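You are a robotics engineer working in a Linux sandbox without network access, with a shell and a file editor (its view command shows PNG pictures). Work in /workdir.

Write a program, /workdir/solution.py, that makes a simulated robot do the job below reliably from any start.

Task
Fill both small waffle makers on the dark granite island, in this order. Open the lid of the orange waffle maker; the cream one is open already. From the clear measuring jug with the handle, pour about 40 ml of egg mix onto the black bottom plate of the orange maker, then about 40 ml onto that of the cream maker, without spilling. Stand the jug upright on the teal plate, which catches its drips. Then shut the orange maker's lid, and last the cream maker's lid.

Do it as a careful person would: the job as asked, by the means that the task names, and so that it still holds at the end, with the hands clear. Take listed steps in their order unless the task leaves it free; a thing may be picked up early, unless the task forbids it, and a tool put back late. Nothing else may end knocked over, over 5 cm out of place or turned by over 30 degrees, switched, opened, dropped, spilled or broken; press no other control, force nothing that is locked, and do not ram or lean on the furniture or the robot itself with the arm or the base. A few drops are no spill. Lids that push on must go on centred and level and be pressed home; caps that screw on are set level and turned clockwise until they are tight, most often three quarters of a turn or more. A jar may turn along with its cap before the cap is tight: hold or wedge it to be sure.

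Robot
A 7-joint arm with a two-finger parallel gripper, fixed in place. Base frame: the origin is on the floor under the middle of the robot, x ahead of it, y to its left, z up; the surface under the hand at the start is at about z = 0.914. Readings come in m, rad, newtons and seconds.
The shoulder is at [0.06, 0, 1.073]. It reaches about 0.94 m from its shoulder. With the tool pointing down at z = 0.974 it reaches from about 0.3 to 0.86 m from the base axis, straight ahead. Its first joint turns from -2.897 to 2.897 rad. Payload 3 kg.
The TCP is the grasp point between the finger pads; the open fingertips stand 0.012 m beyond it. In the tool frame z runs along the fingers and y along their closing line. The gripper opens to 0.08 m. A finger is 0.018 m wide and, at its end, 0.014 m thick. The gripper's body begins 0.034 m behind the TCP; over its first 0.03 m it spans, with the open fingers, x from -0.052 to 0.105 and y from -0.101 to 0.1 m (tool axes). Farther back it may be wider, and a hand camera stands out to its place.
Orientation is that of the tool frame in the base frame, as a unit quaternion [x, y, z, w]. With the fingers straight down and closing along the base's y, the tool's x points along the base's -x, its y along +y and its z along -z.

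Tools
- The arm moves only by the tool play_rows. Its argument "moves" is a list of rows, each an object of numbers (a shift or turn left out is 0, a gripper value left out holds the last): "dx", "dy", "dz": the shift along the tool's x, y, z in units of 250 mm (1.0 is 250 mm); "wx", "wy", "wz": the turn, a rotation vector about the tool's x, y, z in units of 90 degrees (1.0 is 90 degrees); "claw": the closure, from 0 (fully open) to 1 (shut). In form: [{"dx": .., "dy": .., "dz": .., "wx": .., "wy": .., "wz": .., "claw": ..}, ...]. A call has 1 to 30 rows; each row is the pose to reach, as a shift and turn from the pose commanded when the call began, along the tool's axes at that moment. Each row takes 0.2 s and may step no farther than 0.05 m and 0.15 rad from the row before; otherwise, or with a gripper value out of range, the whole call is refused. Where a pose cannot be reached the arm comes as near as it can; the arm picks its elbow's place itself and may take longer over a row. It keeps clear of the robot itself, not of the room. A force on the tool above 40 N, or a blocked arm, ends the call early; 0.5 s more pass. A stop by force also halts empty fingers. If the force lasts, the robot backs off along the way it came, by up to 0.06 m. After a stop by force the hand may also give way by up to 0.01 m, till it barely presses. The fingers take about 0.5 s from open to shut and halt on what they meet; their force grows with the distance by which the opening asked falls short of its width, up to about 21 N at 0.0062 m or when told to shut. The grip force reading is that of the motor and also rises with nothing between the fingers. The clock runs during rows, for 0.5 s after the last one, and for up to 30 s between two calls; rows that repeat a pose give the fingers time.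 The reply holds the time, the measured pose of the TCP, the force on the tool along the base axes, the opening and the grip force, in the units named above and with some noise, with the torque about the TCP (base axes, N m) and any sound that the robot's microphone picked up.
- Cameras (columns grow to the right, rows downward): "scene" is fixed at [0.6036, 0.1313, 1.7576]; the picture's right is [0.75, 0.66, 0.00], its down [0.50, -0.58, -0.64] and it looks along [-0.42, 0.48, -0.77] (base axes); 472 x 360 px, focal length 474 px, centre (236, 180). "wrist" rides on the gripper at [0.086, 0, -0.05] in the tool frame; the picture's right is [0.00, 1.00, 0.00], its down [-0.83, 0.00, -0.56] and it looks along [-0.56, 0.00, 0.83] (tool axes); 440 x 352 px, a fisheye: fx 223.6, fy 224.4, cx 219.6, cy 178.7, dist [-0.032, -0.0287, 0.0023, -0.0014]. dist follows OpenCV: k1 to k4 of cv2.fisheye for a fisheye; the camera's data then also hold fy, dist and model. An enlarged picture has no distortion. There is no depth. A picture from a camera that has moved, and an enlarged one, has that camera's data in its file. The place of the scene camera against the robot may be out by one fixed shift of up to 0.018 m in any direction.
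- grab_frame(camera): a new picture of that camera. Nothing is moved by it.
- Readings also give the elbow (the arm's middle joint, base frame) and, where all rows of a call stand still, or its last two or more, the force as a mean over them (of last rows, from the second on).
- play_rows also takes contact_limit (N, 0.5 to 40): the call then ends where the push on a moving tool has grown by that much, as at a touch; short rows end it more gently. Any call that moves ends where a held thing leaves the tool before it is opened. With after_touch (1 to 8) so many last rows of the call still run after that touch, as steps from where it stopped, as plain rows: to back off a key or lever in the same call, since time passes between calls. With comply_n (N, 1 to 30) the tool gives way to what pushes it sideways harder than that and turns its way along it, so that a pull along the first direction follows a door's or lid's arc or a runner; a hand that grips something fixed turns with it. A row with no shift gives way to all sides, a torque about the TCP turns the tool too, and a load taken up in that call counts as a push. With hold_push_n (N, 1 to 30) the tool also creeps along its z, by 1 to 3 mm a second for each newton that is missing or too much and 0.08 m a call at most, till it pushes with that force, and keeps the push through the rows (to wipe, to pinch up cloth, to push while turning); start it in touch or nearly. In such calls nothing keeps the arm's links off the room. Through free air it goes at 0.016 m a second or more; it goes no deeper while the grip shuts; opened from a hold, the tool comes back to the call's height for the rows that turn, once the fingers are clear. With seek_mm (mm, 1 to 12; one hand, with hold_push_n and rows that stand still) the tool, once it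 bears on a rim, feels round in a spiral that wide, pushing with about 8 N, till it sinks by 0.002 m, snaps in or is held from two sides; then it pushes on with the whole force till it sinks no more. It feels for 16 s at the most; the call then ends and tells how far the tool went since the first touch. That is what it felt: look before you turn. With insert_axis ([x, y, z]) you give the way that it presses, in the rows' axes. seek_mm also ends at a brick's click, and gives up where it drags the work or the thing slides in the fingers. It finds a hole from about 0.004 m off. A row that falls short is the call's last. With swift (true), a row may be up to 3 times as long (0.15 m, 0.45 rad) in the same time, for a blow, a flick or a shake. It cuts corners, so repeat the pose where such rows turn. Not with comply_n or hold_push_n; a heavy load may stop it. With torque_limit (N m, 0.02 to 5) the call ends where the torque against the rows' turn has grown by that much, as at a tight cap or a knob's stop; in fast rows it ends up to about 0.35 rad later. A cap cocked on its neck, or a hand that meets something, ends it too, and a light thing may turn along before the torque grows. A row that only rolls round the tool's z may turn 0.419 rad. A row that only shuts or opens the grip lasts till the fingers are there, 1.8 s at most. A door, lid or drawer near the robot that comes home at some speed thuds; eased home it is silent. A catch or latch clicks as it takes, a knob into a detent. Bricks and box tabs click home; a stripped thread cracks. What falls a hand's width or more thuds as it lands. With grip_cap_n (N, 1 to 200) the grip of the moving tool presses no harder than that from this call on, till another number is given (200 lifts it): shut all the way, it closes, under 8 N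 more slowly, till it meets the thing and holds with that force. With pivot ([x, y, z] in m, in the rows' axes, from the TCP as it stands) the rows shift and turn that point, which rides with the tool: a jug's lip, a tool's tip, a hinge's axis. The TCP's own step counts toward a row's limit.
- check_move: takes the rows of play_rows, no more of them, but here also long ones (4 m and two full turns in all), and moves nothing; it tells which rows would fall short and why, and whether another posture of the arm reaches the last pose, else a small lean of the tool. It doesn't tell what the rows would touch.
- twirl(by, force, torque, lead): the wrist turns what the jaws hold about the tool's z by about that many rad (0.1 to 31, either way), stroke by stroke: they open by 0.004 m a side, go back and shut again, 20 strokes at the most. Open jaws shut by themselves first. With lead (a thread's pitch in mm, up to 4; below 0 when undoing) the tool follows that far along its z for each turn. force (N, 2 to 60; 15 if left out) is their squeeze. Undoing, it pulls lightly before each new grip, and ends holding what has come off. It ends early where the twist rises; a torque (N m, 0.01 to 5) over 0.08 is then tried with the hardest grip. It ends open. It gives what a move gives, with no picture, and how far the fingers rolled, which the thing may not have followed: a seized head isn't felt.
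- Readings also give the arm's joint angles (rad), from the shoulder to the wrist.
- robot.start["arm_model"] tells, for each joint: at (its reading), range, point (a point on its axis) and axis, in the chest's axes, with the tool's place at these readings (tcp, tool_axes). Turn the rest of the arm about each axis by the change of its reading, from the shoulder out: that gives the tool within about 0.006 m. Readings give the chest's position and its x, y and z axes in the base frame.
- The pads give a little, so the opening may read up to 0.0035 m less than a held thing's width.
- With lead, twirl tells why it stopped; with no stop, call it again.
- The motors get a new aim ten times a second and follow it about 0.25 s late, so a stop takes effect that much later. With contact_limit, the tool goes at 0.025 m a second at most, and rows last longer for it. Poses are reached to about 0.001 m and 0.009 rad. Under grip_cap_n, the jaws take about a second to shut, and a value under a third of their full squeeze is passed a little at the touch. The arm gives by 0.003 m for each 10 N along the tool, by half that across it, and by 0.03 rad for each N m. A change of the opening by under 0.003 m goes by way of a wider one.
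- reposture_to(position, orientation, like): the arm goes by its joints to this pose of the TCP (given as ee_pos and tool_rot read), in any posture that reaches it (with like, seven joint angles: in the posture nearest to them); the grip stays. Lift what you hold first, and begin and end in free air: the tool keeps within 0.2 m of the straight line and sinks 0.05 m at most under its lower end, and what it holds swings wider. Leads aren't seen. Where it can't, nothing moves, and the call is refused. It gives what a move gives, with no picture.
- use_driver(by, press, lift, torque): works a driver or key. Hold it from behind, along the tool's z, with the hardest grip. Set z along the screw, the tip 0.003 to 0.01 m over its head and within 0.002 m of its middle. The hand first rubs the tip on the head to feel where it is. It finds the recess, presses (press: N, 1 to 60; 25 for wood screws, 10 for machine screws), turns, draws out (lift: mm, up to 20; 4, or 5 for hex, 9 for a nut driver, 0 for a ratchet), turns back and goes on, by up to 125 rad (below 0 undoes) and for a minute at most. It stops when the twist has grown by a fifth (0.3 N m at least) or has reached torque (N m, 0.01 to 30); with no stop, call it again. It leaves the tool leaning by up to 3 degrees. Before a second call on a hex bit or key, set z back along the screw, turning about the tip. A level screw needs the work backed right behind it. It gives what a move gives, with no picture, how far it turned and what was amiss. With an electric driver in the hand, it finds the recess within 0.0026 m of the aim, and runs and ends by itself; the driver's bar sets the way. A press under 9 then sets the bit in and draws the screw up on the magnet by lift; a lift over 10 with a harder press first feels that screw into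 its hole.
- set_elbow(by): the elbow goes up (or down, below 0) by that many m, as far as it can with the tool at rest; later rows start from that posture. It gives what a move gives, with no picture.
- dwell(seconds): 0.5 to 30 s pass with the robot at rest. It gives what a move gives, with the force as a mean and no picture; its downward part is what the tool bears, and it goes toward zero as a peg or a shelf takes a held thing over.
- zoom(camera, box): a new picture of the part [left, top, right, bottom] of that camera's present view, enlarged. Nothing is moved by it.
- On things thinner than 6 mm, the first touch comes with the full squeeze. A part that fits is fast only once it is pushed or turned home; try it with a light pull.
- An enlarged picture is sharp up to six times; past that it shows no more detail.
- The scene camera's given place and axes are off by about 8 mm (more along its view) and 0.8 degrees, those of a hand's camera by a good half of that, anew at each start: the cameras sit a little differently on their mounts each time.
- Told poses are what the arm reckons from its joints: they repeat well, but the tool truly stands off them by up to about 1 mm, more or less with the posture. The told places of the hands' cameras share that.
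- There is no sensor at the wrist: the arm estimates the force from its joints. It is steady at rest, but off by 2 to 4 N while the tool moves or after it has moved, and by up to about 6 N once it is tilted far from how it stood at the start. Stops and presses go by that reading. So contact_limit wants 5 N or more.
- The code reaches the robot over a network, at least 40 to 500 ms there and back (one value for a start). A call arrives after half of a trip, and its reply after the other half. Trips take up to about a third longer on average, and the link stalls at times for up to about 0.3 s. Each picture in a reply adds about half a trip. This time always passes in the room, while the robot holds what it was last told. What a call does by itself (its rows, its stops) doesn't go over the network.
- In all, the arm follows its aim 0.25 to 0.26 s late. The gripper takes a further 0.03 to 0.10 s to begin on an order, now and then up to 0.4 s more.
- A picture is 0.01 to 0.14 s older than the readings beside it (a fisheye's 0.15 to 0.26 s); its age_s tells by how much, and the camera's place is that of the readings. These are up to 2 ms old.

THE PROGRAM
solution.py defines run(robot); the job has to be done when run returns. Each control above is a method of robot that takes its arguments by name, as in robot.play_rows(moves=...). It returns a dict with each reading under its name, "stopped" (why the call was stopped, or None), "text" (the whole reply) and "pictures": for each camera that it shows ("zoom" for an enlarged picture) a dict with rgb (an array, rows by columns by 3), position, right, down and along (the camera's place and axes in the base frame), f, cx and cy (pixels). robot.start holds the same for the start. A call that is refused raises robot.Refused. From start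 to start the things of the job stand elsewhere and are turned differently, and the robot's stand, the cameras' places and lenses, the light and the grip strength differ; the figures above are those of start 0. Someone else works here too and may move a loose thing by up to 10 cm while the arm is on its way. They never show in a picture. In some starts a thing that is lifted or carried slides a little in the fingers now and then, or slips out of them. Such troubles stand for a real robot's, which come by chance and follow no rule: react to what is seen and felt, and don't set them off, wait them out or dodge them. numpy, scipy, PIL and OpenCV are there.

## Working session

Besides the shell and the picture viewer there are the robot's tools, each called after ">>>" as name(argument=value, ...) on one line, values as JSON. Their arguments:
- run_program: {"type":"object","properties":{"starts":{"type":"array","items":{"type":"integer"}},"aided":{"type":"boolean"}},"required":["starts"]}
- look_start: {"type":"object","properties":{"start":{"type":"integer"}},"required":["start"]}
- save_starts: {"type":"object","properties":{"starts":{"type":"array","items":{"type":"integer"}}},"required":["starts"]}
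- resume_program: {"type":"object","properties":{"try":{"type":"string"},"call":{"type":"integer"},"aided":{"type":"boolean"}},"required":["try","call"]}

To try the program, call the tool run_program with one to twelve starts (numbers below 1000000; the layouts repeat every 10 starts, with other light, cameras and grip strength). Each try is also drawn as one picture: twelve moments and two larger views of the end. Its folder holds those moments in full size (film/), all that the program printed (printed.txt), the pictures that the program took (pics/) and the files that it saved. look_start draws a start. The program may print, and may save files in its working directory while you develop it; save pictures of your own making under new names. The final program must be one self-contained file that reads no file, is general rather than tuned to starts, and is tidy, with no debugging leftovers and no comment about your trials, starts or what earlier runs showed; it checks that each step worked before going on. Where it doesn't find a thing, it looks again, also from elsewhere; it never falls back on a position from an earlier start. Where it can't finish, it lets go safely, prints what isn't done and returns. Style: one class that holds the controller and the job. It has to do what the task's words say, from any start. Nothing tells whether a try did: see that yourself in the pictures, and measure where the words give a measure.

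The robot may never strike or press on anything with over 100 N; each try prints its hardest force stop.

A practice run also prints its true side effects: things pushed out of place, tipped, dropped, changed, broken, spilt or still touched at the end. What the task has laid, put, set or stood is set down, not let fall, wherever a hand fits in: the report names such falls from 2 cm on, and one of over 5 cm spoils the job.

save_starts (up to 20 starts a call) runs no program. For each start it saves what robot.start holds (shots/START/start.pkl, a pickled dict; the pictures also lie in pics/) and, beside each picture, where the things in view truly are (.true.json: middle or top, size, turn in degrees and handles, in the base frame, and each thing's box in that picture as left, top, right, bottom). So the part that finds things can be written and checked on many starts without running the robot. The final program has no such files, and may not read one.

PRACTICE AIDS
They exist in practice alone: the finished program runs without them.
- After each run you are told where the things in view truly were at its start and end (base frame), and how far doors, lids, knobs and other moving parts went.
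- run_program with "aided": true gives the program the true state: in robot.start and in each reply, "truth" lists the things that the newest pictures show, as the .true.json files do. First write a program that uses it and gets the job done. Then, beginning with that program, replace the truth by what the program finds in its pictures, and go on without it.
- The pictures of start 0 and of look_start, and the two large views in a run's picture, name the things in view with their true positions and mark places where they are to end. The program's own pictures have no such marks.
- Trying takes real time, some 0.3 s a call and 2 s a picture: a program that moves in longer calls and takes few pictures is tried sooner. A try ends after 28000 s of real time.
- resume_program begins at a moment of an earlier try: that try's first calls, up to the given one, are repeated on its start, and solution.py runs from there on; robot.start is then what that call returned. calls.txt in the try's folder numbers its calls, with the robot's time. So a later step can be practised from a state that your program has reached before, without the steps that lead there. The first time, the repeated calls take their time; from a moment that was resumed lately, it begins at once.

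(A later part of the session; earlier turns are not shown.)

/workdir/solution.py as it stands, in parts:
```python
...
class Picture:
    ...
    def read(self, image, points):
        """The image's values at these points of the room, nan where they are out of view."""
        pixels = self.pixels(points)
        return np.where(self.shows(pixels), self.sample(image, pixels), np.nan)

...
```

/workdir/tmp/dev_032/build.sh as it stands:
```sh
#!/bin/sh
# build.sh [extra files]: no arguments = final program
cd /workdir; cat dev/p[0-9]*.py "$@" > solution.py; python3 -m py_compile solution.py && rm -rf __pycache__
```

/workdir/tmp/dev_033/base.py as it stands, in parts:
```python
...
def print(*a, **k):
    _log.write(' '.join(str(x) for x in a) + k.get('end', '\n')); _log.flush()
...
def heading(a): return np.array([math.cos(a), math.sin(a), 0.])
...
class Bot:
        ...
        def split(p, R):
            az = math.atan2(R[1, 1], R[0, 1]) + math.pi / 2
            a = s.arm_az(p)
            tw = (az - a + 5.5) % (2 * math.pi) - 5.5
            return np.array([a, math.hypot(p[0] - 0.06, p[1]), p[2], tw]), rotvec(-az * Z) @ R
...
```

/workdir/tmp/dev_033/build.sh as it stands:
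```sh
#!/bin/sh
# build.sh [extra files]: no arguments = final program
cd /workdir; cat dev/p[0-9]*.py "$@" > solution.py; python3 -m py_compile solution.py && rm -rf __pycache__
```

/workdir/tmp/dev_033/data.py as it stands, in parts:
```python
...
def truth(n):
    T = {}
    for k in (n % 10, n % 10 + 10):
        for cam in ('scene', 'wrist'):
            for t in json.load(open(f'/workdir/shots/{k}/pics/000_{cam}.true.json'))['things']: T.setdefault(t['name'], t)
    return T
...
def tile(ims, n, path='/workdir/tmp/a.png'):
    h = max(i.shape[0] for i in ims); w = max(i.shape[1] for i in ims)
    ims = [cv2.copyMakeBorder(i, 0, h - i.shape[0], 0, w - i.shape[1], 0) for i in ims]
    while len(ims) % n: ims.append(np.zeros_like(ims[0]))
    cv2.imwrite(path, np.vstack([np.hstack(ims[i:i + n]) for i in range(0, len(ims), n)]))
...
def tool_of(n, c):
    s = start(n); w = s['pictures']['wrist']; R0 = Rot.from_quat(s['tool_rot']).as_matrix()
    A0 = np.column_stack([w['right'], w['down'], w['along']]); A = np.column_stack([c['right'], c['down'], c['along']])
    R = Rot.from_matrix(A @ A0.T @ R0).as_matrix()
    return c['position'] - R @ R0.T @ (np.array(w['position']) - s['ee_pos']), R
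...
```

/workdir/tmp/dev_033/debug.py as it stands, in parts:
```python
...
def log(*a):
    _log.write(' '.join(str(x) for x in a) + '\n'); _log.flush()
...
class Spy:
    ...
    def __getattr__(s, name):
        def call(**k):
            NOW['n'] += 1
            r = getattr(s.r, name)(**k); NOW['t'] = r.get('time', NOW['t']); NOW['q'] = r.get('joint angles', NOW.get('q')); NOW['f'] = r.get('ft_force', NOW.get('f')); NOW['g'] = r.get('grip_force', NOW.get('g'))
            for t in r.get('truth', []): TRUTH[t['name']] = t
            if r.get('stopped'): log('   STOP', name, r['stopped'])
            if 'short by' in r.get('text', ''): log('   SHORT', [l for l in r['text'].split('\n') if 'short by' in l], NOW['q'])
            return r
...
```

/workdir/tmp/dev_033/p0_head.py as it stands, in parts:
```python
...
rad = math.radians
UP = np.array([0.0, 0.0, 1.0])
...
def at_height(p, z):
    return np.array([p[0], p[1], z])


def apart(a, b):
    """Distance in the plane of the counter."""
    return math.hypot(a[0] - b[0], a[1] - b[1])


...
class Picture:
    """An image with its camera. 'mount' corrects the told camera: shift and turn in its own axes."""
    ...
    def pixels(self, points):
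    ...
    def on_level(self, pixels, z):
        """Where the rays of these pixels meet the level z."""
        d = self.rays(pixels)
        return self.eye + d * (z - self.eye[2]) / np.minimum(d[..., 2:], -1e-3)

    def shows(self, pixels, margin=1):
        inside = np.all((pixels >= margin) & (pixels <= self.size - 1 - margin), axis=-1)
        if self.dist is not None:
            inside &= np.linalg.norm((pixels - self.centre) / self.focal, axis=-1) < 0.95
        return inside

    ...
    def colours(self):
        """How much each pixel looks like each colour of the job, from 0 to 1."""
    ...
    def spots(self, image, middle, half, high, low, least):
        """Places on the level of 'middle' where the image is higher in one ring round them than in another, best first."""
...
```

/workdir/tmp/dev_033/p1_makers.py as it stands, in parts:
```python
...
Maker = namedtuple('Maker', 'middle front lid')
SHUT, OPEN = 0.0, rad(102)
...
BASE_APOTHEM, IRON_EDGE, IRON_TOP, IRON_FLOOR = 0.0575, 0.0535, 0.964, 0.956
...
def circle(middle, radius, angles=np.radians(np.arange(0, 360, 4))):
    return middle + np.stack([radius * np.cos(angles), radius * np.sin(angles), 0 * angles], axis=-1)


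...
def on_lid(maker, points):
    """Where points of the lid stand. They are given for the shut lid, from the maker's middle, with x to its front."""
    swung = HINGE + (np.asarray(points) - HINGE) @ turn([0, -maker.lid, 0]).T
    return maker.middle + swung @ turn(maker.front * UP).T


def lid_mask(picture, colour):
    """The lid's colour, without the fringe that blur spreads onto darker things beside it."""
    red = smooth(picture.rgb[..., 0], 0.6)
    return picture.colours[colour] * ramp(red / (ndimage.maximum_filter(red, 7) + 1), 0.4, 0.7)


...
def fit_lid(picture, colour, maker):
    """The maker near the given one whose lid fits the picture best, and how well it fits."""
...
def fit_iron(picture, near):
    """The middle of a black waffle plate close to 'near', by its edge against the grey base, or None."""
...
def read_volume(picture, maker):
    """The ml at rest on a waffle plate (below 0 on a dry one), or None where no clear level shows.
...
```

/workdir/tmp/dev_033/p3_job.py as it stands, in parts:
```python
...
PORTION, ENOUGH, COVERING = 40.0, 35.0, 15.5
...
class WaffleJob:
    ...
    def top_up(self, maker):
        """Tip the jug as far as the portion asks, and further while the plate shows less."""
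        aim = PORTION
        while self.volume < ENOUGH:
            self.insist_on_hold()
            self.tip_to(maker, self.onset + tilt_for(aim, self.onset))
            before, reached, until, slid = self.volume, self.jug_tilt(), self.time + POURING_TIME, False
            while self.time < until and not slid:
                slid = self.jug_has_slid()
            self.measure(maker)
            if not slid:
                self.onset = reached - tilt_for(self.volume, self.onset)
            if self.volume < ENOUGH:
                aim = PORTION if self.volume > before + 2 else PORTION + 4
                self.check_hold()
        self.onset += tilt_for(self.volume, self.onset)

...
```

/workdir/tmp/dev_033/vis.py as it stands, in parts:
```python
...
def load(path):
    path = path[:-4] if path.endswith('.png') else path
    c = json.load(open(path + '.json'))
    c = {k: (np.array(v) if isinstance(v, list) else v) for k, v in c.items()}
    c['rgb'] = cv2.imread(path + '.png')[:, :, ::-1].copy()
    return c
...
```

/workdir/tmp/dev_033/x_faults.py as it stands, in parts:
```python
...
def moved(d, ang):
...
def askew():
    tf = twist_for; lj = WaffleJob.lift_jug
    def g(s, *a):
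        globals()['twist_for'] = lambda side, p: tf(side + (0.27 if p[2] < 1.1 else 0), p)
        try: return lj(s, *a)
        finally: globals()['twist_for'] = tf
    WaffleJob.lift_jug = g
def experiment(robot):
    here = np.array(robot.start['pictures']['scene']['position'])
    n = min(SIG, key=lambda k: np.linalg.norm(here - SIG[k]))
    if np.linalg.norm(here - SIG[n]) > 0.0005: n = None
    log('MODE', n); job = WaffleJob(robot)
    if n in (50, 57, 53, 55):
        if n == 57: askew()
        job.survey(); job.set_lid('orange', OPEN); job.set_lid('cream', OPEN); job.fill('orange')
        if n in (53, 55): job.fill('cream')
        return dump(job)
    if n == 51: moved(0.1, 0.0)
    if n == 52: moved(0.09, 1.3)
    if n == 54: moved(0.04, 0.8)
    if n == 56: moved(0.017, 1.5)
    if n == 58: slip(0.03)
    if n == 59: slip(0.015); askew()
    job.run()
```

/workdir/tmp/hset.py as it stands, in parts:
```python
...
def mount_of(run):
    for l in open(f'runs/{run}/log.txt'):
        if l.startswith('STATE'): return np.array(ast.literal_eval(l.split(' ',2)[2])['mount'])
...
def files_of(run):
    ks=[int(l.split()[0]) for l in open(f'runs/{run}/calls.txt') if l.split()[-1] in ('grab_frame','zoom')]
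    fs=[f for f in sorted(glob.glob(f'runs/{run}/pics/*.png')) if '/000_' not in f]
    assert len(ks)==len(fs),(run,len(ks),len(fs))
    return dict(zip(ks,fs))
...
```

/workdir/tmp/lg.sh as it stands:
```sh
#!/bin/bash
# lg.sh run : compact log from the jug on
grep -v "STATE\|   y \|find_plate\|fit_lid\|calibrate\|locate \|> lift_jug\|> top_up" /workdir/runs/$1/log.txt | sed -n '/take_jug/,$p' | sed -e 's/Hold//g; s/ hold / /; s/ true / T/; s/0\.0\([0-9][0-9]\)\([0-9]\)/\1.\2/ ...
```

```bash
cd /workdir && for r in $(ls -d runs/027_* runs/028_* runs/031_* ); do l=$(grep -E "tip |read_volume|slid|> fill|> top_up" $r/log.txt | sed -e 's/^   tip \[[0-9]* \([0-9.]*\)s\] [0-9.]* -> /t\1:/; s/.*read_volume/V/; s/PRINT.*/SLID/; s/.*> fill.*/|/; s/.*> top_up.*/TOP/' | tr '\n' ' ' | sed 's/  */ /g' | sed -E 's/(t[0-9.:]+ )+(t[0-9.:]+ )TOP/\2TOP/g'); echo "${r#runs/}: $l"; done
```

```text
027_start10: | SLID SLID t305.9:66.42 TOP V -11.725 SLID t324.3:63.88 t326.6:65.96 V None V None V -11.721 t357.4:65.58 t359.6:67.33 V None V None V None V -12.151 t395.9:66.79 t398.2:68.97 V None V None V None V -11.835 t434.8:68.43 t437.1:70.45 V 29.121 t459.4:68.75 t461.6:71.48 V 41.674 | SLID t513.3:71.92 TOP V -8.915 SLID t534.0:69.40 t536.4:71.15 V -9.542 SLID t558.0:68.10 t560.3:70.86 V -9.009 t581.8:70.02 t584.1:72.56 V 21.050 t605.8:71.40 t608.1:73.79 V 34.394 t630.2:71.69 t632.5:74.48 V 41.245 
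027_start11: | t158.7:70.81 TOP V 14.589 t173.4:70.00 t174.7:72.47 V 35.847 t192.6:70.76 t193.9:73.00 V 35.599 SLID t212.1:69.15 t213.5:71.03 V 35.600 SLID t230.9:67.33 t232.2:69.18 V 35.741 t249.6:66.75 t251.1:69.75 V 36.060 t268.7:67.77 t270.1:69.88 V 35.822 t287.6:68.22 t288.9:69.94 V 35.934 t306.3:68.22 t307.7:69.98 V 30.901 SLID 
027_start12: | t179.4:70.52 TOP V 16.656 t196.1:69.52 t197.8:72.28 V 36.307 t217.6:70.52 t219.3:72.75 V 43.844 | t263.1:74.32 TOP V 14.474 t280.9:73.67 t282.7:75.88 V 29.855 t303.2:74.50 t304.9:76.17 V 35.281 t325.6:74.00 t327.4:76.53 V 35.537 t348.1:74.83 t349.8:76.57 V 35.318 t370.5:74.36 t372.2:77.15 V 43.039 
027_start13: | t205.1:70.63 TOP V 16.574 t223.8:70.01 t225.9:72.05 V 34.746 t247.0:70.15 t249.2:72.58 V 43.196 | t298.5:74.31 TOP V 12.037 t318.2:73.57 t320.3:76.07 V 30.353 t342.4:74.41 t344.6:76.59 V 38.295 
027_start14: | t169.4:69.97 TOP V 14.918 t185.1:68.93 t186.6:71.88 V 38.807 | t227.1:73.33 TOP V 17.092 t243.4:72.75 t244.9:74.97 V 35.393 t264.2:73.16 t265.7:75.33 V 41.456 
027_start15: | t169.7:70.46 TOP V 13.756 t185.6:69.79 t187.2:71.91 V 33.502 t206.1:70.04 t207.6:72.35 V 39.776 | t247.2:73.99 TOP V 14.811 t264.0:73.38 t265.5:75.73 V 33.719 t285.0:73.96 t286.5:76.17 V 34.628 t306.2:74.07 t307.9:76.67 V 42.601 
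027_start16: | SLID 
027_start17: | 
027_start18: | t174.0:70.62 TOP V 15.055 t188.6:69.98 t190.0:72.38 V 35.186 t207.8:70.62 t209.1:72.76 V 40.910 | t246.9:75.28 TOP V -9.029 SLID t263.4:72.58 t264.8:75.01 V 25.827 t283.5:73.52 t284.8:76.06 V 25.663 SLID t304.2:72.57 t305.5:75.36 V 26.115 SLID t325.9:72.58 t327.0:74.00 V 27.258 t345.2:72.80 t346.5:74.61 V 27.541 t364.9:73.20 t366.2:75.45 V 27.484 t384.8:73.89 t386.1:76.28 V 27.539 SLID SLID 
027_start19: | t195.1:70.74 TOP V 16.023 t212.1:69.70 t213.8:72.60 V 39.274 | SLID t261.0:73.62 TOP V None V None V None V None V None TOP V None V None V -10.408 t321.7:72.93 t323.5:75.28 V 26.959 t343.9:73.84 t345.6:76.23 V 37.449 t366.2:73.94 t367.9:76.70 V 38.294 SLID 
028_start10: | SLID t192.7:70.12 TOP t197.3:71.89 V 37.298 | t242.2:73.69 TOP t247.0:75.99 V 39.048 SLID 
028_start11: | t135.1:70.48 TOP t137.8:72.32 V 38.515 | t169.7:73.72 TOP t172.5:76.13 V 38.273 
028_start16: | t155.1:69.64 TOP t158.3:71.49 V 38.997 | t196.1:73.24 TOP t199.3:75.63 V 40.983 
028_start17: | t154.7:70.03 TOP t157.8:71.75 V 44.392 | t192.4:73.43 TOP t195.7:75.60 V 40.478 
028_start18: | SLID t151.1:70.18 TOP t153.9:72.15 V 38.269 | SLID t187.9:74.01 TOP t190.7:76.30 V 41.109 
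028_start19: | SLID t171.3:70.53 TOP t174.9:72.27 V 41.023 | t215.7:74.07 TOP t219.2:76.40 V 33.735 SLID t242.1:75.95 V 40.134 
028_start22: | t174.9:70.05 TOP t178.7:71.73 V 35.078 t200.8:72.15 V 35.092 SLID t222.9:71.99 V 34.880 t245.2:72.90 V 35.151 t267.3:73.88 V 42.644 | SLID t402.1:73.86 TOP t405.9:76.22 V 35.683 
028_start23: | t151.7:70.40 TOP t155.1:72.16 V 34.603 t175.9:72.68 V 43.927 | t213.7:74.57 TOP t217.4:76.86 V 36.573 
028_start24: | t137.6:66.66 t140.4:67.71 t143.2:68.37 t146.0:69.65 SLID t156.7:69.78 TOP t159.7:71.62 V 31.623 t179.8:72.27 V 41.114 | t215.8:74.37 TOP t218.8:76.51 V 38.328 
028_start25: | t144.1:70.00 TOP t147.0:71.87 V 34.590 t166.8:71.98 V 40.955 | t202.3:74.39 TOP t205.2:76.20 V 38.608 
031_start2: | t146.4:66.44 SLID t162.1:70.73 TOP t165.6:72.68 V 40.152 | t202.1:74.55 TOP t205.5:76.79 V 38.141 SLID 
031_start50: | t179.4:70.32 TOP t183.8:72.16 V 38.788 
031_start51: | t184.0:70.42 TOP t186.8:72.10 V 37.175 | SLID t227.1:74.02 TOP t229.8:76.31 V 43.551 
031_start52: | t172.6:66.37 SLID t182.8:70.39 TOP t185.6:72.14 V 36.306 | 
031_start53: | SLID t180.9:70.06 TOP t185.2:72.09 V 41.996 | t228.1:74.05 TOP t232.5:76.30 V 40.285 
031_start54: | t186.3:70.34 TOP t189.2:72.65 V 37.012 | 
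031_start55: | t189.8:70.56 TOP t194.4:72.63 V 45.426 | t239.3:74.00 TOP t243.8:76.36 V 37.203 
031_start56: | t170.2:70.05 TOP t173.6:72.19 V 41.844 | t208.2:73.62 TOP t211.4:76.22 V 38.748 
031_start57: | 
031_start58: | t208.9:70.83 TOP t211.9:72.60 V 39.001 | 
031_start59: | SLID 
031_start8: | t151.0:70.18 TOP t153.7:72.48 V 43.634 | t188.2:74.51 TOP t190.9:76.72 V 41.180 
```

```bash
cd /workdir && cat > tmp/rep.py <<'EOF'
# replay the pour of a clean run from its pictures: camera pitch, wet share, volume
import sys; sys.path.insert(0,'tmp')
from hset import *
from multiprocessing import Pool
def one(n):
    run=f'033_start{n}'; F=files_of(run); T=truth(n%10)
    calls=[l.split() for l in open(f'runs/{run}/calls.txt')]
    tm={int(c[0]):float(c[1]) for c in calls}; nm={int(c[0]):c[-1] for c in calls}
    out=[]
    for k,f in F.items():
        if 'zoom' not in f or k<80: continue
        P=Picture(load(f))
        if nm[k-1]=='dwell' and nm[k-2]=='play_rows' and tm[k-1]-tm[k-2]>1.95:
            best=None
            for col in ('orange','cream'):
                t=T[col+' waffle maker']; mid=at_height(np.array(t['centre'])+0.0115*heading(rad(t['yaw'])),IRON_TOP)
                c=P.on_level(P.size/2,IRON_TOP)
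                if apart(c,mid)<0.04:
                    sp=P.spots(np.minimum(P.shade, math.log(150)), c, 0.09, (0.054, 0.058), (0.044, 0.052), 0.05)
                    m=fit_iron(P,sp[0]) if len(sp) else None
                    if m is not None: best=(col,read_volume(P,Maker(m,rad(t['yaw']),OPEN)))
            if best: out.append(f'[{k} {tm[k]:.0f}s {best[0]} {best[1] and round(best[1],1)}]')
    return n,out
if __name__=='__main__':
    for n,o in Pool(2).map(one,range(100,110)): print(n,*o)
EOF
python3 tmp/rep.py; python3 - <<'EOF'
import sys; sys.path.insert(0,'/workdir/tmp')
import os; os.chdir('/workdir')
from hset import *
run='033_start102'; F=files_of(run)
tm={int(l.split()[0]):float(l.split()[1]) for l in open(f'runs/{run}/calls.txt')}
for k,f in F.items():
    if 88<k<180:
        c=load(f); p,R=tool_of(2,c) if False else (None,None)
        print(k,tm[k],os.path.basename(f),np.round(c['position'],4), round(math.degrees(math.asin(c['along'][2])),2))
EOF
```

```text
100 [202 234s cream 35.0]
101
102 [176 291s cream 38.0]
103 [140 161s orange None] [178 196s cream None]
104 [170 220s cream 34.9]
105 [130 173s orange 45.5] [170 214s cream 44.3]
106 [127 174s orange 41.6] [167 217s cream 42.2]
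107
108 [131 203s orange 36.9] [167 248s cream 35.3]
109
89 164.2 113_zoom.png [0.299  0.3905 1.3079] -87.19
92 168.6 116_zoom.png [0.3229 0.4036 1.2768] -77.37
94 172.4 119_zoom.png [0.3945 0.4459 1.2258] -72.86
97 176.2 122_zoom.png [0.3995 0.4508 1.2225] -71.08
98 177.1 123_zoom.png [0.3995 0.4509 1.2225] -71.08
101 180.7 126_zoom.png [0.403  0.4515 1.2195] -69.82
102 181.7 127_zoom.png [0.403  0.4514 1.2195] -69.82
105 185.3 131_zoom.png [0.4073 0.454  1.2168] -68.89
106 186.2 132_zoom.png [0.4073 0.454  1.2168] -68.89
109 189.8 135_zoom.png [0.4098 0.4556 1.2156] -67.8
110 190.7 136_zoom.png [0.4098 0.4556 1.2156] -67.8
113 194.3 140_zoom.png [0.4107 0.4572 1.2132] -67.41
114 195.2 141_zoom.png [0.4107 0.4572 1.2132] -67.41
117 199.1 144_zoom.png [0.4173 0.4607 1.212 ] -65.31
119 201.6 146_zoom.png [0.4173 0.4607 1.212 ] -65.31
124 212.5 152_zoom.png [0.322  0.4036 1.2766] -77.69
126 214.8 154_zoom.png [0.322  0.4036 1.2766] -77.69
128 219.0 157_zoom.png [0.4105 0.4563 1.2151] -67.9
131 223.0 160_zoom.png [0.4195 0.4616 1.2124] -64.44
133 225.4 162_zoom.png [0.4195 0.4616 1.2124] -64.44
135 227.8 164_zoom.png [0.4195 0.4616 1.2124] -64.44
140 238.6 170_zoom.png [0.3217 0.4024 1.277 ] -77.74
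145 245.8 176_wrist.png [0.1971 0.4484 1.3065] -87.57
147 248.1 178_zoom.png [0.1971 0.4484 1.3065] -87.57
150 252.6 181_zoom.png [0.2195 0.4632 1.2778] -77.71
152 256.6 184_zoom.png [0.3043 0.5282 1.2118] -66.41
155 260.5 187_zoom.png [0.3102 0.533  1.2119] -64.42
156 261.4 188_zoom.png [0.3102 0.533  1.2119] -64.44
159 265.3 191_zoom.png [0.3147 0.5352 1.2114] -63.33
160 266.2 192_zoom.png [0.3147 0.5352 1.2115] -63.34
163 269.8 195_zoom.png [0.3154 0.5366 1.2116] -62.62
164 270.9 197_zoom.png [0.3154 0.5366 1.2116] -62.62
167 274.7 200_zoom.png [0.3223 0.5424 1.2111] -60.35
169 277.3 202_zoom.png [0.3223 0.5424 1.2111] -60.35
171 279.8 204_zoom.png [0.3223 0.5424 1.2111] -60.35
176 291.1 210_zoom.png [0.2195 0.463  1.2771] -77.66
```

```bash
cd /workdir && python3 - <<'EOF'
p='dev/p3_job.py'; s=open(p).read()
a="                aim = PORTION if self.volume > before + 2 else PORTION + 4\n"
b="                # A tilt that has poured gives a little more when it is taken again.\n                aim = PORTION - 2 if self.volume > before + 2 else PORTION + 2\n"
assert s.count(a)==1; open(p,'w').write(s.replace(a,b))
p='dev/debug.py'; s=open(p).read()
a="            if r.get('stopped'): log('   STOP', name, r['stopped'])\n"
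b=a+"            if NOW['t'] > 600 or 'left the tool' in (r.get('stopped') or ''): raise RuntimeError('cap')\n"
assert s.count(a)==1; open(p,'w').write(s.replace(a,b))
p='dev/x_faults.py'; s=open(p).read()
a=s[s.index("    if n in (50, 57, 53, 55):"):s.index("    if n == 51:")]
s=s.replace(a,"    if n == 57: askew()\n    if n == 53: moved(0.08, -1.0)\n    if n == 55: moved(0.09, 3.0)\n")
open(p,'w').write(s)
EOF
tail -16 dev/x_faults.py; dev/build.sh dev/debug.py dev/x_faults.py
```

```text
    WaffleJob.lift_jug = g
def experiment(robot):
    here = np.array(robot.start['pictures']['scene']['position'])
    n = min(SIG, key=lambda k: np.linalg.norm(here - SIG[k]))
    if np.linalg.norm(here - SIG[n]) > 0.0005: n = None
    log('MODE', n); job = WaffleJob(robot)
    if n == 57: askew()
    if n == 53: moved(0.08, -1.0)
    if n == 55: moved(0.09, 3.0)
    if n == 51: moved(0.1, 0.0)
    if n == 52: moved(0.09, 1.3)
    if n == 54: moved(0.04, 0.8)
    if n == 56: moved(0.017, 1.5)
    if n == 58: slip(0.03)
    if n == 59: slip(0.015); askew()
    job.run()
```

>>> run_program(starts=[52,53,54,55,57,58], aided=true)

```text
start 52: the program ran to its end; ended at 367 s after 316 calls; force stops 0; side effects: none; picture: runs/034_start52/film.png
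truly, at the start (base frame, m): orange waffle maker lid middle [0.424, 0.463, 0.981], turned to -0.0 degrees (shut 0.0, open 102.0); measuring jug middle [0.055, 0.4, 0.986], turned 180.0 degrees; orange waffle maker middle [0.431, 0.472, 0.942], turned -126.0 degrees; cream waffle maker middle [0.32, 0.545, 0.943], turned -120.0 degrees; side plate middle [0.195, 0.84, 0.924], turned 96.0 degrees; cream waffle maker lid middle [0.367, 0.626, 1.035], turned to 102.0 degrees (shut 0.0, open 102.0); green pinch bowl middle [0.2, 0.475, 0.935], turned -180.0 degrees
truly, at the end (base frame, m): orange waffle maker lid middle [0.424, 0.463, 0.981], turned to -0.0 degrees (shut 0.0, open 102.0); measuring jug middle [0.194, 0.826, 0.993], turned -99.0 degrees; orange waffle maker middle [0.431, 0.473, 0.942], turned -127.0 degrees; cream waffle maker middle [0.319, 0.543, 0.942], turned -119.0 degrees; side plate middle [0.195, 0.84, 0.924], turned 96.0 degrees; cream waffle maker lid middle [0.313, 0.533, 0.981], turned to -0.0 degrees (shut 0.0, open 102.0); green pinch bowl middle [0.2, 0.475, 0.935], turned -180.0 degrees; white pinch bowl middle [0.197, 0.578, 0.935], turned 180.0 degrees; orange waffle maker cord middle [0.484, 0.677, 0.919]
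truly, parts that move: orange waffle maker lid turns from 0 (shut) to 102 (open) degrees: -0 at the start, -0 to 102 on the way, -0 at the end; cream waffle maker lid turns from 0 (shut) to 102 (open) degrees: 102 at the start, -0 to 102 on the way, -0 at the end; pulse key slides from 0 (shut) to 2 (open) mm: -0 at the start, -0 to -0 on the way, -0 at the end; blend key slides from 0 (shut) to 2 (open) mm: -0 at the start, -0 to -0 on the way, -0 at the end; power key slides from 0 (shut) to 2 (open) mm: -0 at the start, -0 to -0 on the way, -0 at the end
Trying the orange lid again: the maker is no longer where it was
Trying the jug again: it is no longer where it was
The jug has slid in the fingers.
The orange maker holds about 41 ml.
The cream maker holds about 40 ml.
Trying the orange lid again: the maker is no longer where it was
Trying the cream lid again: the maker is no longer where it was
Both makers are filled and shut, and the jug stands on the teal plate.

start 53: the program ran to its end; ended at 481 s after 319 calls; force stops 0; side effects: none; picture: runs/034_start53/film.png
truly, at the start (base frame, m): orange waffle maker lid middle [0.425, 0.513, 0.981], turned to -0.0 degrees (shut 0.0, open 102.0); measuring jug middle [0.056, 0.45, 0.986], turned 180.0 degrees; orange waffle maker middle [0.431, 0.522, 0.942], turned -126.0 degrees; cream waffle maker middle [0.321, 0.595, 0.943], turned -120.0 degrees; side plate middle [0.215, 0.858, 0.924], turned -178.0 degrees; cream waffle maker lid middle [0.367, 0.676, 1.035], turned to 102.0 degrees (shut 0.0, open 102.0); blender cup middle [-0.172, 0.542, 1.195], turned -176.0 degrees; blender lid middle [-0.172, 0.542, 1.107], turned -176.0 degrees; pulse key middle [-0.129, 0.432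, 1.016], slid to -0.0 (shut 0.0, open 0.002); blend key middle [-0.164, 0.43, 1.016], slid to -0.0 (shut 0.0, open 0.002); power key middle [-0.2, 0.427, 1.016], slid to -0.0 (shut 0.0, open 0.002); blender base middle [-0.175, 0.521, 1.02], turned -176.0 degrees; green pinch bowl middle [0.2, 0.525, 0.935], turned -180.0 degrees; square white bowl middle [0.03, 0.635, 0.945], turned -172.0 degrees; white pinch bowl middle [0.197, 0.628, 0.935], turned 180.0 degrees
truly, at the end (base frame, m): orange waffle maker lid middle [0.426, 0.514, 0.981], turned to -0.0 degrees (shut 0.0, open 102.0); measuring jug middle [0.214, 0.843, 0.993], turned -101.0 degrees; orange waffle maker middle [0.433, 0.524, 0.942], turned -126.0 degrees; cream waffle maker middle [0.321, 0.593, 0.942], turned -121.0 degrees; side plate middle [0.215, 0.858, 0.924], turned -178.0 degrees; cream waffle maker lid middle [0.315, 0.583, 0.981], turned to -0.0 degrees (shut 0.0, open 102.0); green pinch bowl middle [0.2, 0.525, 0.935], turned -180.0 degrees; white pinch bowl middle [0.197, 0.628, 0.935], turned 180.0 degrees; orange waffle maker cord middle [0.484, 0.728, 0.919]
truly, parts that move: orange waffle maker lid turns from 0 (shut) to 102 (open) degrees: -0 at the start, -0 to 102 on the way, -0 at the end; cream waffle maker lid turns from 0 (shut) to 102 (open) degrees: 102 at the start, -0 to 102 on the way, -0 at the end; pulse key slides from 0 (shut) to 2 (open) mm: -0 at the start, -0 to -0 on the way, -0 at the end; blend key slides from 0 (shut) to 2 (open) mm: -0 at the start, -0 to -0 on the way, -0 at the end; power key slides from 0 (shut) to 2 (open) mm: -0 at the start, -0 to -0 on the way, -0 at the end
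Trying the orange lid again: the maker is no longer where it was
Trying the jug again: it is no longer where it was
The orange maker holds about 40 ml.
The jug has slid in the fingers.
The cream maker holds about 37 ml.
Trying the orange lid again: the maker is no longer where it was
Trying the cream lid again: the maker is no longer where it was
Both makers are filled and shut, and the jug stands on the teal plate.

start 54: the program ran to its end; ended at 379 s after 320 calls; force stops 0; side effects: none; picture: runs/034_start54/film.png
truly, at the start (base frame, m): orange waffle maker lid middle [0.474, 0.413, 0.981], turned to -0.0 degrees (shut 0.0, open 102.0); measuring jug middle [0.081, 0.334, 0.986], turned 179.0 degrees; orange waffle maker middle [0.481, 0.422, 0.942], turned -126.0 degrees; cream waffle maker middle [0.37, 0.495, 0.943], turned -120.0 degrees; side plate middle [0.22, 0.695, 0.924], turned 180.0 degrees; cream waffle maker lid middle [0.417, 0.576, 1.035], turned to 102.0 degrees (shut 0.0, open 102.0)
truly, at the end (base frame, m): orange waffle maker lid middle [0.474, 0.413, 0.981], turned to -0.0 degrees (shut 0.0, open 102.0); measuring jug middle [0.215, 0.677, 0.993], turned -103.0 degrees; orange waffle maker middle [0.481, 0.423, 0.942], turned -127.0 degrees; cream waffle maker middle [0.37, 0.494, 0.942], turned -119.0 degrees; side plate middle [0.22, 0.695, 0.924], turned -180.0 degrees; cream waffle maker lid middle [0.364, 0.484, 0.981], turned to -0.0 degrees (shut 0.0, open 102.0); green pinch bowl middle [0.25, 0.425, 0.935], turned -180.0 degrees; white pinch bowl middle [0.247, 0.528, 0.935], turned 180.0 degrees; orange waffle maker cord middle [0.534, 0.627, 0.919]
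truly, parts that move: orange waffle maker lid turns from 0 (shut) to 102 (open) degrees: -0 at the start, -0 to 102 on the way, -0 at the end; cream waffle maker lid turns from 0 (shut) to 102 (open) degrees: 102 at the start, -0 to 102 on the way, -0 at the end; pulse key slides from 0 (shut) to 2 (open) mm: -0 at the start, -0 to -0 on the way, -0 at the end; blend key slides from 0 (shut) to 2 (open) mm: -0 at the start, -0 to -0 on the way, -0 at the end; power key slides from 0 (shut) to 2 (open) mm: -0 at the start, -0 to -0 on the way, -0 at the end
Trying the orange lid again: the maker is no longer where it was
Trying the jug again: it is no longer where it was
The orange maker holds about 41 ml.
The cream maker holds about 41 ml.
Trying the orange lid again: the maker is no longer where it was
Trying the cream lid again: the maker is no longer where it was
Both makers are filled and shut, and the jug stands on the teal plate.

start 55: the program ran to its end; ended at 166 s after 96 calls; force stops 0; side effects: none; picture: runs/034_start55/film.png
truly, at the start (base frame, m): orange waffle maker lid middle [0.474, 0.413, 0.981], turned to -0.0 degrees (shut 0.0, open 102.0); measuring jug middle [0.09, 0.327, 0.986], turned 165.0 degrees; orange waffle maker middle [0.481, 0.422, 0.942], turned -126.0 degrees; cream waffle maker middle [0.37, 0.495, 0.943], turned -120.0 degrees; side plate middle [0.22, 0.695, 0.924], turned -180.0 degrees; cream waffle maker lid middle [0.417, 0.576, 1.035], turned to 102.0 degrees (shut 0.0, open 102.0); green pinch bowl middle [0.25, 0.425, 0.935], turned -180.0 degrees
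truly, at the end (base frame, m): orange waffle maker lid middle [0.537, 0.498, 1.035], turned to 102.0 degrees (shut 0.0, open 102.0); measuring jug middle [0.059, 0.34, 0.986], turned 163.0 degrees; orange waffle maker middle [0.481, 0.423, 0.943], turned -126.0 degrees; cream waffle maker middle [0.37, 0.495, 0.943], turned -120.0 degrees; side plate middle [0.22, 0.695, 0.924], turned -180.0 degrees; cream waffle maker lid middle [0.417, 0.576, 1.035], turned to 102.0 degrees (shut 0.0, open 102.0); pulse key middle [-0.079, 0.332, 1.016], slid to -0.0 (shut 0.0, open 0.002); blend key middle [-0.115, 0.33, 1.016], slid to -0.0 (shut 0.0, open 0.002); blender cup middle [-0.122, 0.442, 1.195], turned -176.0 degrees; power key middle [-0.151, 0.327, 1.016], slid to -0.0 (shut 0.0, open 0.002); blender base middle [-0.125, 0.421, 1.02], turned -176.0 degrees; square white bowl middle [0.08, 0.535, 0.945], turned -172.0 degrees; green pinch bowl middle [0.25, 0.425, 0.935], turned -180.0 degrees; white pinch bowl middle [0.247, 0.528, 0.935], turned 180.0 degrees; fork middle [0.09, 0.708, 0.925], turned -92.0 degrees
truly, parts that move: orange waffle maker lid turns from 0 (shut) to 102 (open) degrees: -0 at the start, -0 to 102 on the way, 102 at the end; cream waffle maker lid turns from 0 (shut) to 102 (open) degrees: 102 at the start, 102 to 102 on the way, 102 at the end; pulse key slides from 0 (shut) to 2 (open) mm: -0 at the start, -0 to -0 on the way, -0 at the end; blend key slides from 0 (shut) to 2 (open) mm: -0 at the start, -0 to -0 on the way, -0 at the end; power key slides from 0 (shut) to 2 (open) mm: -0 at the start, -0 to -0 on the way, -0 at the end
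Trying the orange lid again: the maker is no longer where it was
Trying the jug again: it is no longer where it was
EXC RuntimeError: cap

start 57: the program ran to its end; ended at 360 s after 241 calls; force stops 0; side effects: none; picture: runs/034_start57/film.png
truly, at the start (base frame, m): orange waffle maker lid middle [0.627, 0.027, 0.981], turned to -0.0 degrees (shut 0.0, open 102.0); measuring jug middle [0.322, 0.244, 0.986], turned 135.0 degrees; orange waffle maker middle [0.639, 0.029, 0.942], turned -171.0 degrees; cream waffle maker middle [0.612, 0.159, 0.943], turned -165.0 degrees; side plate middle [0.724, 0.46, 0.924], turned 132.0 degrees; cream waffle maker lid middle [0.702, 0.183, 1.035], turned to 102.0 degrees (shut 0.0, open 102.0); blender cup middle [0.226, 0.47, 1.195], turned 139.0 degrees; blender lid middle [0.226, 0.47, 1.107], turned 139.0 degrees; pulse key middle [0.179, 0.361, 1.016], slid to -0.0 (shut 0.0, open 0.002); blend key middle [0.152, 0.385, 1.016], slid to -0.0 (shut 0.0, open 0.002); power key middle [0.125, 0.409, 1.016], slid to -0.0 (shut 0.0, open 0.002); blender base middle [0.209, 0.456, 1.02], turned 139.0 degrees; square white bowl middle [0.435, 0.392, 0.945], turned 143.0 degrees; green pinch bowl middle [0.477, 0.195, 0.935], turned 135.0 degrees
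truly, at the end (base frame, m): orange waffle maker lid middle [0.627, 0.028, 0.981], turned to -0.0 degrees (shut 0.0, open 102.0); measuring jug middle [0.707, 0.448, 0.993], turned -145.0 degrees; orange waffle maker middle [0.639, 0.029, 0.942], turned -173.0 degrees; cream waffle maker middle [0.612, 0.159, 0.942], turned -165.0 degrees; side plate middle [0.724, 0.46, 0.924], turned 132.0 degrees; cream waffle maker lid middle [0.601, 0.156, 0.981], turned to -0.0 degrees (shut 0.0, open 102.0); green pinch bowl middle [0.477, 0.195, 0.935], turned 135.0 degrees; white pinch bowl middle [0.548, 0.269, 0.935], turned 135.0 degrees
truly, parts that move: orange waffle maker lid turns from 0 (shut) to 102 (open) degrees: -0 at the start, -0 to 102 on the way, -0 at the end; cream waffle maker lid turns from 0 (shut) to 102 (open) degrees: 102 at the start, -0 to 102 on the way, -0 at the end; pulse key slides from 0 (shut) to 2 (open) mm: -0 at the start, -0 to -0 on the way, -0 at the end; blend key slides from 0 (shut) to 2 (open) mm: -0 at the start, -0 to -0 on the way, -0 at the end; power key slides from 0 (shut) to 2 (open) mm: -0 at the start, -0 to -0 on the way, -0 at the end
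The orange maker holds about 42 ml.
The cream maker holds about 42 ml.
Both makers are filled and shut, and the jug stands on the teal plate.

start 58: the program ran to its end; ended at 428 s after 336 calls; force stops 0; side effects: none; picture: runs/034_start58/film.png
truly, at the start (base frame, m): orange waffle maker lid middle [0.424, 0.463, 0.981], turned to -0.0 degrees (shut 0.0, open 102.0); measuring jug middle [0.055, 0.38, 0.986], turned -5.0 degrees; orange waffle maker middle [0.431, 0.472, 0.942], turned -126.0 degrees; cream waffle maker middle [0.32, 0.545, 0.943], turned -120.0 degrees; side plate middle [0.17, 0.745, 0.924], turned -180.0 degrees; cream waffle maker lid middle [0.367, 0.626, 1.035], turned to 102.0 degrees (shut 0.0, open 102.0); green pinch bowl middle [0.2, 0.475, 0.935], turned -180.0 degrees
truly, at the end (base frame, m): orange waffle maker lid middle [0.423, 0.463, 0.981], turned to -0.0 degrees (shut 0.0, open 102.0); measuring jug middle [0.165, 0.726, 0.993], turned -98.0 degrees; orange waffle maker middle [0.43, 0.473, 0.942], turned -127.0 degrees; cream waffle maker middle [0.321, 0.545, 0.942], turned -119.0 degrees; side plate middle [0.17, 0.745, 0.924], turned -180.0 degrees; cream waffle maker lid middle [0.315, 0.534, 0.981], turned to -0.0 degrees (shut 0.0, open 102.0)
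truly, parts that move: orange waffle maker lid turns from 0 (shut) to 102 (open) degrees: -0 at the start, -0 to 102 on the way, -0 at the end; cream waffle maker lid turns from 0 (shut) to 102 (open) degrees: 102 at the start, -0 to 102 on the way, -0 at the end; pulse key slides from 0 (shut) to 2 (open) mm: -0 at the start, -0 to -0 on the way, -0 at the end; blend key slides from 0 (shut) to 2 (open) mm: -0 at the start, -0 to -0 on the way, -0 at the end; power key slides from 0 (shut) to 2 (open) mm: -0 at the start, -0 to -0 on the way, -0 at the end
Trying the jug again: the jug left the fingers
The jug has slid in the fingers.
The orange maker holds about 40 ml.
The cream maker holds about 41 ml.
Stopped: the cream maker was not found. Not done: shut the cream lid.
```

```bash
cd /workdir; tmp/lg.sh 034_start55 | tail -22; echo; tail -32 runs/034_start58/log.txt | grep -v STATE | cut -c1-170
```

```text
[75] lift_jug TROUBLE it is no longer where it was
PRINT Trying the jug again: it is no longer where it was
[75 124s] > empty_hand (.)
[85 138s] fit_jug Jug(102.7,0.3225,165.5) 
[91 150s] fit_jug Jug(103.4,0.3237,165.9) 
   grip [95] {'grip_cap_n': 200} gap 21.8 force 22.7
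   STOP play_rows stopped in row 12: the held thing left the tool; the commanded pose is now the measured one
Traceback (most recent call last):
  File "solution.py", line 648, in move
    self.play([(self.position + part * shift, turn(part * rotation) @ self.axes)
    ~~~~~~~~~^^^^^^^^^^^^^^^^^^^^^^^^^^^^^^^^^^^^^^^^^^^^^^^^^^^^^^^^^^^^^^^^^^^
  File "solution.py", line 635, in play
    reply = self.note(self.robot.play_rows(moves=rows, **options))
                      ~~~~~~~~~~~~~~~~~~~~^^^^^^^^^^^^^^^^^^^^^^^
  File "solution.py", line 1222, in call
    if NOW['t'] > 600 or 'left the tool' in (r.get('stopped') or ''): raise RuntimeError('cap')
                                                                      ^^^^^^^^^^^^^^^^^^^^^^^^^
RuntimeError: cap

END 96 calls 166.1 s; cpu 6

[227 280s] > measure (. Maker(0.3136,0.5346,-119.7,lid 102))
[232 289s] read_volume 40.996 
PRINT The cream maker holds about 41 ml.
[232 289s] > park_jug (.)
[233 291s] > carry_to_plate (.)
[238 297s] find_plate Plate(0.1703,0.7444) 
[243 303s] find_plate Plate(0.1677,0.7447) 
[243 303s] > stand_jug (. [0.1677 0.7447 0.92  ] 1.427)
[246 305s] hold Hold(83.2,0.0952,0.1317) true Hold(83.7,0.0948,0.1295)
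[258 326s] fit_jug Jug(0.1666,0.7405,-98.1) 
[258 326s] locate Jug(0.1666,0.7405,-98.1) jug
[262 329s] find_plate Plate(0.1735,0.7401) 
[262 329s] locate Plate(0.1735,0.7401) teal plate
[262 329s] > set_lid (. orange 0.000)
[266 334s] locate Maker(0.4238,0.4632,-127.3,lid 102) orange maker
[266 334s] > swing_lid (. orange Maker(0.4238,0.4632,-127.3,lid 102) 0.000)
   fit_lid orange (Maker(0.4238,0.4620,-126.8,lid 102) 0.668) shift 1.229
   grip [276] {'grip_cap_n': 5} gap 0.0499 force 4.0
[285 360s] locate Maker(0.4230,0.4625,-126.1,lid 0) orange maker
[285 360s] > set_lid (. cream 0.000)
[289 365s] locate Maker(0.3146,0.5341,-119.3,lid 102) cream maker
[289 365s] > swing_lid (. cream Maker(0.3146,0.5341,-119.3,lid 102) 0.000)
   fit_lid cream (Maker(0.3122,0.5337,-120.8,lid 102) 0.447) shift 2.397
   grip [299] {'grip_cap_n': 5} gap 0.0498 force 4.5
[333] locate TROUBLE the cream maker was not found
[333] set_lid TROUBLE the cream maker was not found
PRINT Stopped: the cream maker was not found. Not done: shut the cream lid.
[333 424s] > empty_hand (.)
END 336 calls 427.8 s; cpu 22
```

```bash
cd /workdir && cat > tmp/sh58.py <<'EOF'
import sys; sys.path.insert(0,'tmp')
from hset import *
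run='034_start58'; F=files_of(run); M=mount_of(run)
mk=Maker(at_height(np.array([0.321,0.545,0])+0.0115*heading(rad(-119)),IRON_TOP),rad(-119),SHUT)
ks=[k for k in F][-10:]; ims=[]
for k in ks:
    P=Picture(load(F[k]),M)
    sp=P.spots(P.colours['cream'], at_height(mk.middle, 0.99), 0.35, (0, 0.055), (0.065, 0.08), 0.1)[:3]
    s,sc=fit_lid(P,'cream',mk)
    inner=np.nanmean(P.read(P.colours['cream'],on_lid(mk,circle(0.032*UP,0.04))))
    px=P.pixels(on_lid(mk,circle(0.032*UP,0.04))).astype(int); px=px[P.shows(px)]
    print(k,[round(apart(x,mk.middle),3) for x in sp],round(sc,2),round(inner,2), P.rgb[px[:,1],px[:,0]].mean(0).round() if len(px) else None)
    if k in ks[2:6]:
        ims+= [P.rgb[:,:,::-1].astype(np.uint8), np.repeat((lid_mask(P,'cream')*255).astype(np.uint8)[...,None],3,2)]
tile(ims,4)
EOF
python3 tmp/sh58.py; grep -n "def tile" -A 12 dev/data.py
```

```text
285 [0.254, 0.221, 0.273] 0.0 0.0 [47. 48. 45.]
289 [0.254, 0.214, 0.263] 0.0 0.0 [39. 40. 37.]
295 [0.209, 0.35, 0.445] 0.01 0.0 [38. 39. 37.]
308 [0.254, 0.005, 0.216] 0.44 0.61 [189. 194. 157.]
312 [0.244, 0.005, 0.284] 0.45 0.65 [182. 187. 149.]
316 [0.262, 0.004, 0.231] 0.44 0.62 [184. 189. 153.]
320 [0.256, 0.006, 0.208] 0.35 0.58 [203. 208. 169.]
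324 [0.261, 0.004, 0.24] 0.43 0.66 [185. 189. 153.]
329 [0.284, 0.018, 0.265] 0.18 0.57 [187. 192. 156.]
333 [0.285, 0.293] 0.0 nan None
33:def tile(ims, n, path='/workdir/tmp/a.png'):
34-    h = max(i.shape[0] for i in ims); w = max(i.shape[1] for i in ims)
35-    ims = [cv2.copyMakeBorder(i, 0, h - i.shape[0], 0, w - i.shape[1], 0) for i in ims]
36-    while len(ims) % n: ims.append(np.zeros_like(ims[0]))
37-    cv2.imwrite(path, np.vstack([np.hstack(ims[i:i + n]) for i in range(0, len(ims), n)]))
38-from scipy.spatial.transform import Rotation as Rot
39-def start(n): return pickle.load(open(f'/workdir/shots/{n}/start.pkl', 'rb'))
40-def tool_of(n, c):
41-    s = start(n); w = s['pictures']['wrist']; R0 = Rot.from_quat(s['tool_rot']).as_matrix()
42-    A0 = np.column_stack([w['right'], w['down'], w['along']]); A = np.column_stack([c['right'], c['down'], c['along']])
43-    R = Rot.from_matrix(A @ A0.T @ R0).as_matrix()
44-    return c['position'] - R @ R0.T @ (np.array(w['position']) - s['ee_pos']), R
45-def draw(P, curves, scale=1, colour=(0, 255, 0), im=None):/workdir/tmp/sh58.py:10: RuntimeWarning: Mean of empty slice
  inner=np.nanmean(P.read(P.colours['cream'],on_lid(mk,circle(0.032*UP,0.04))))
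```

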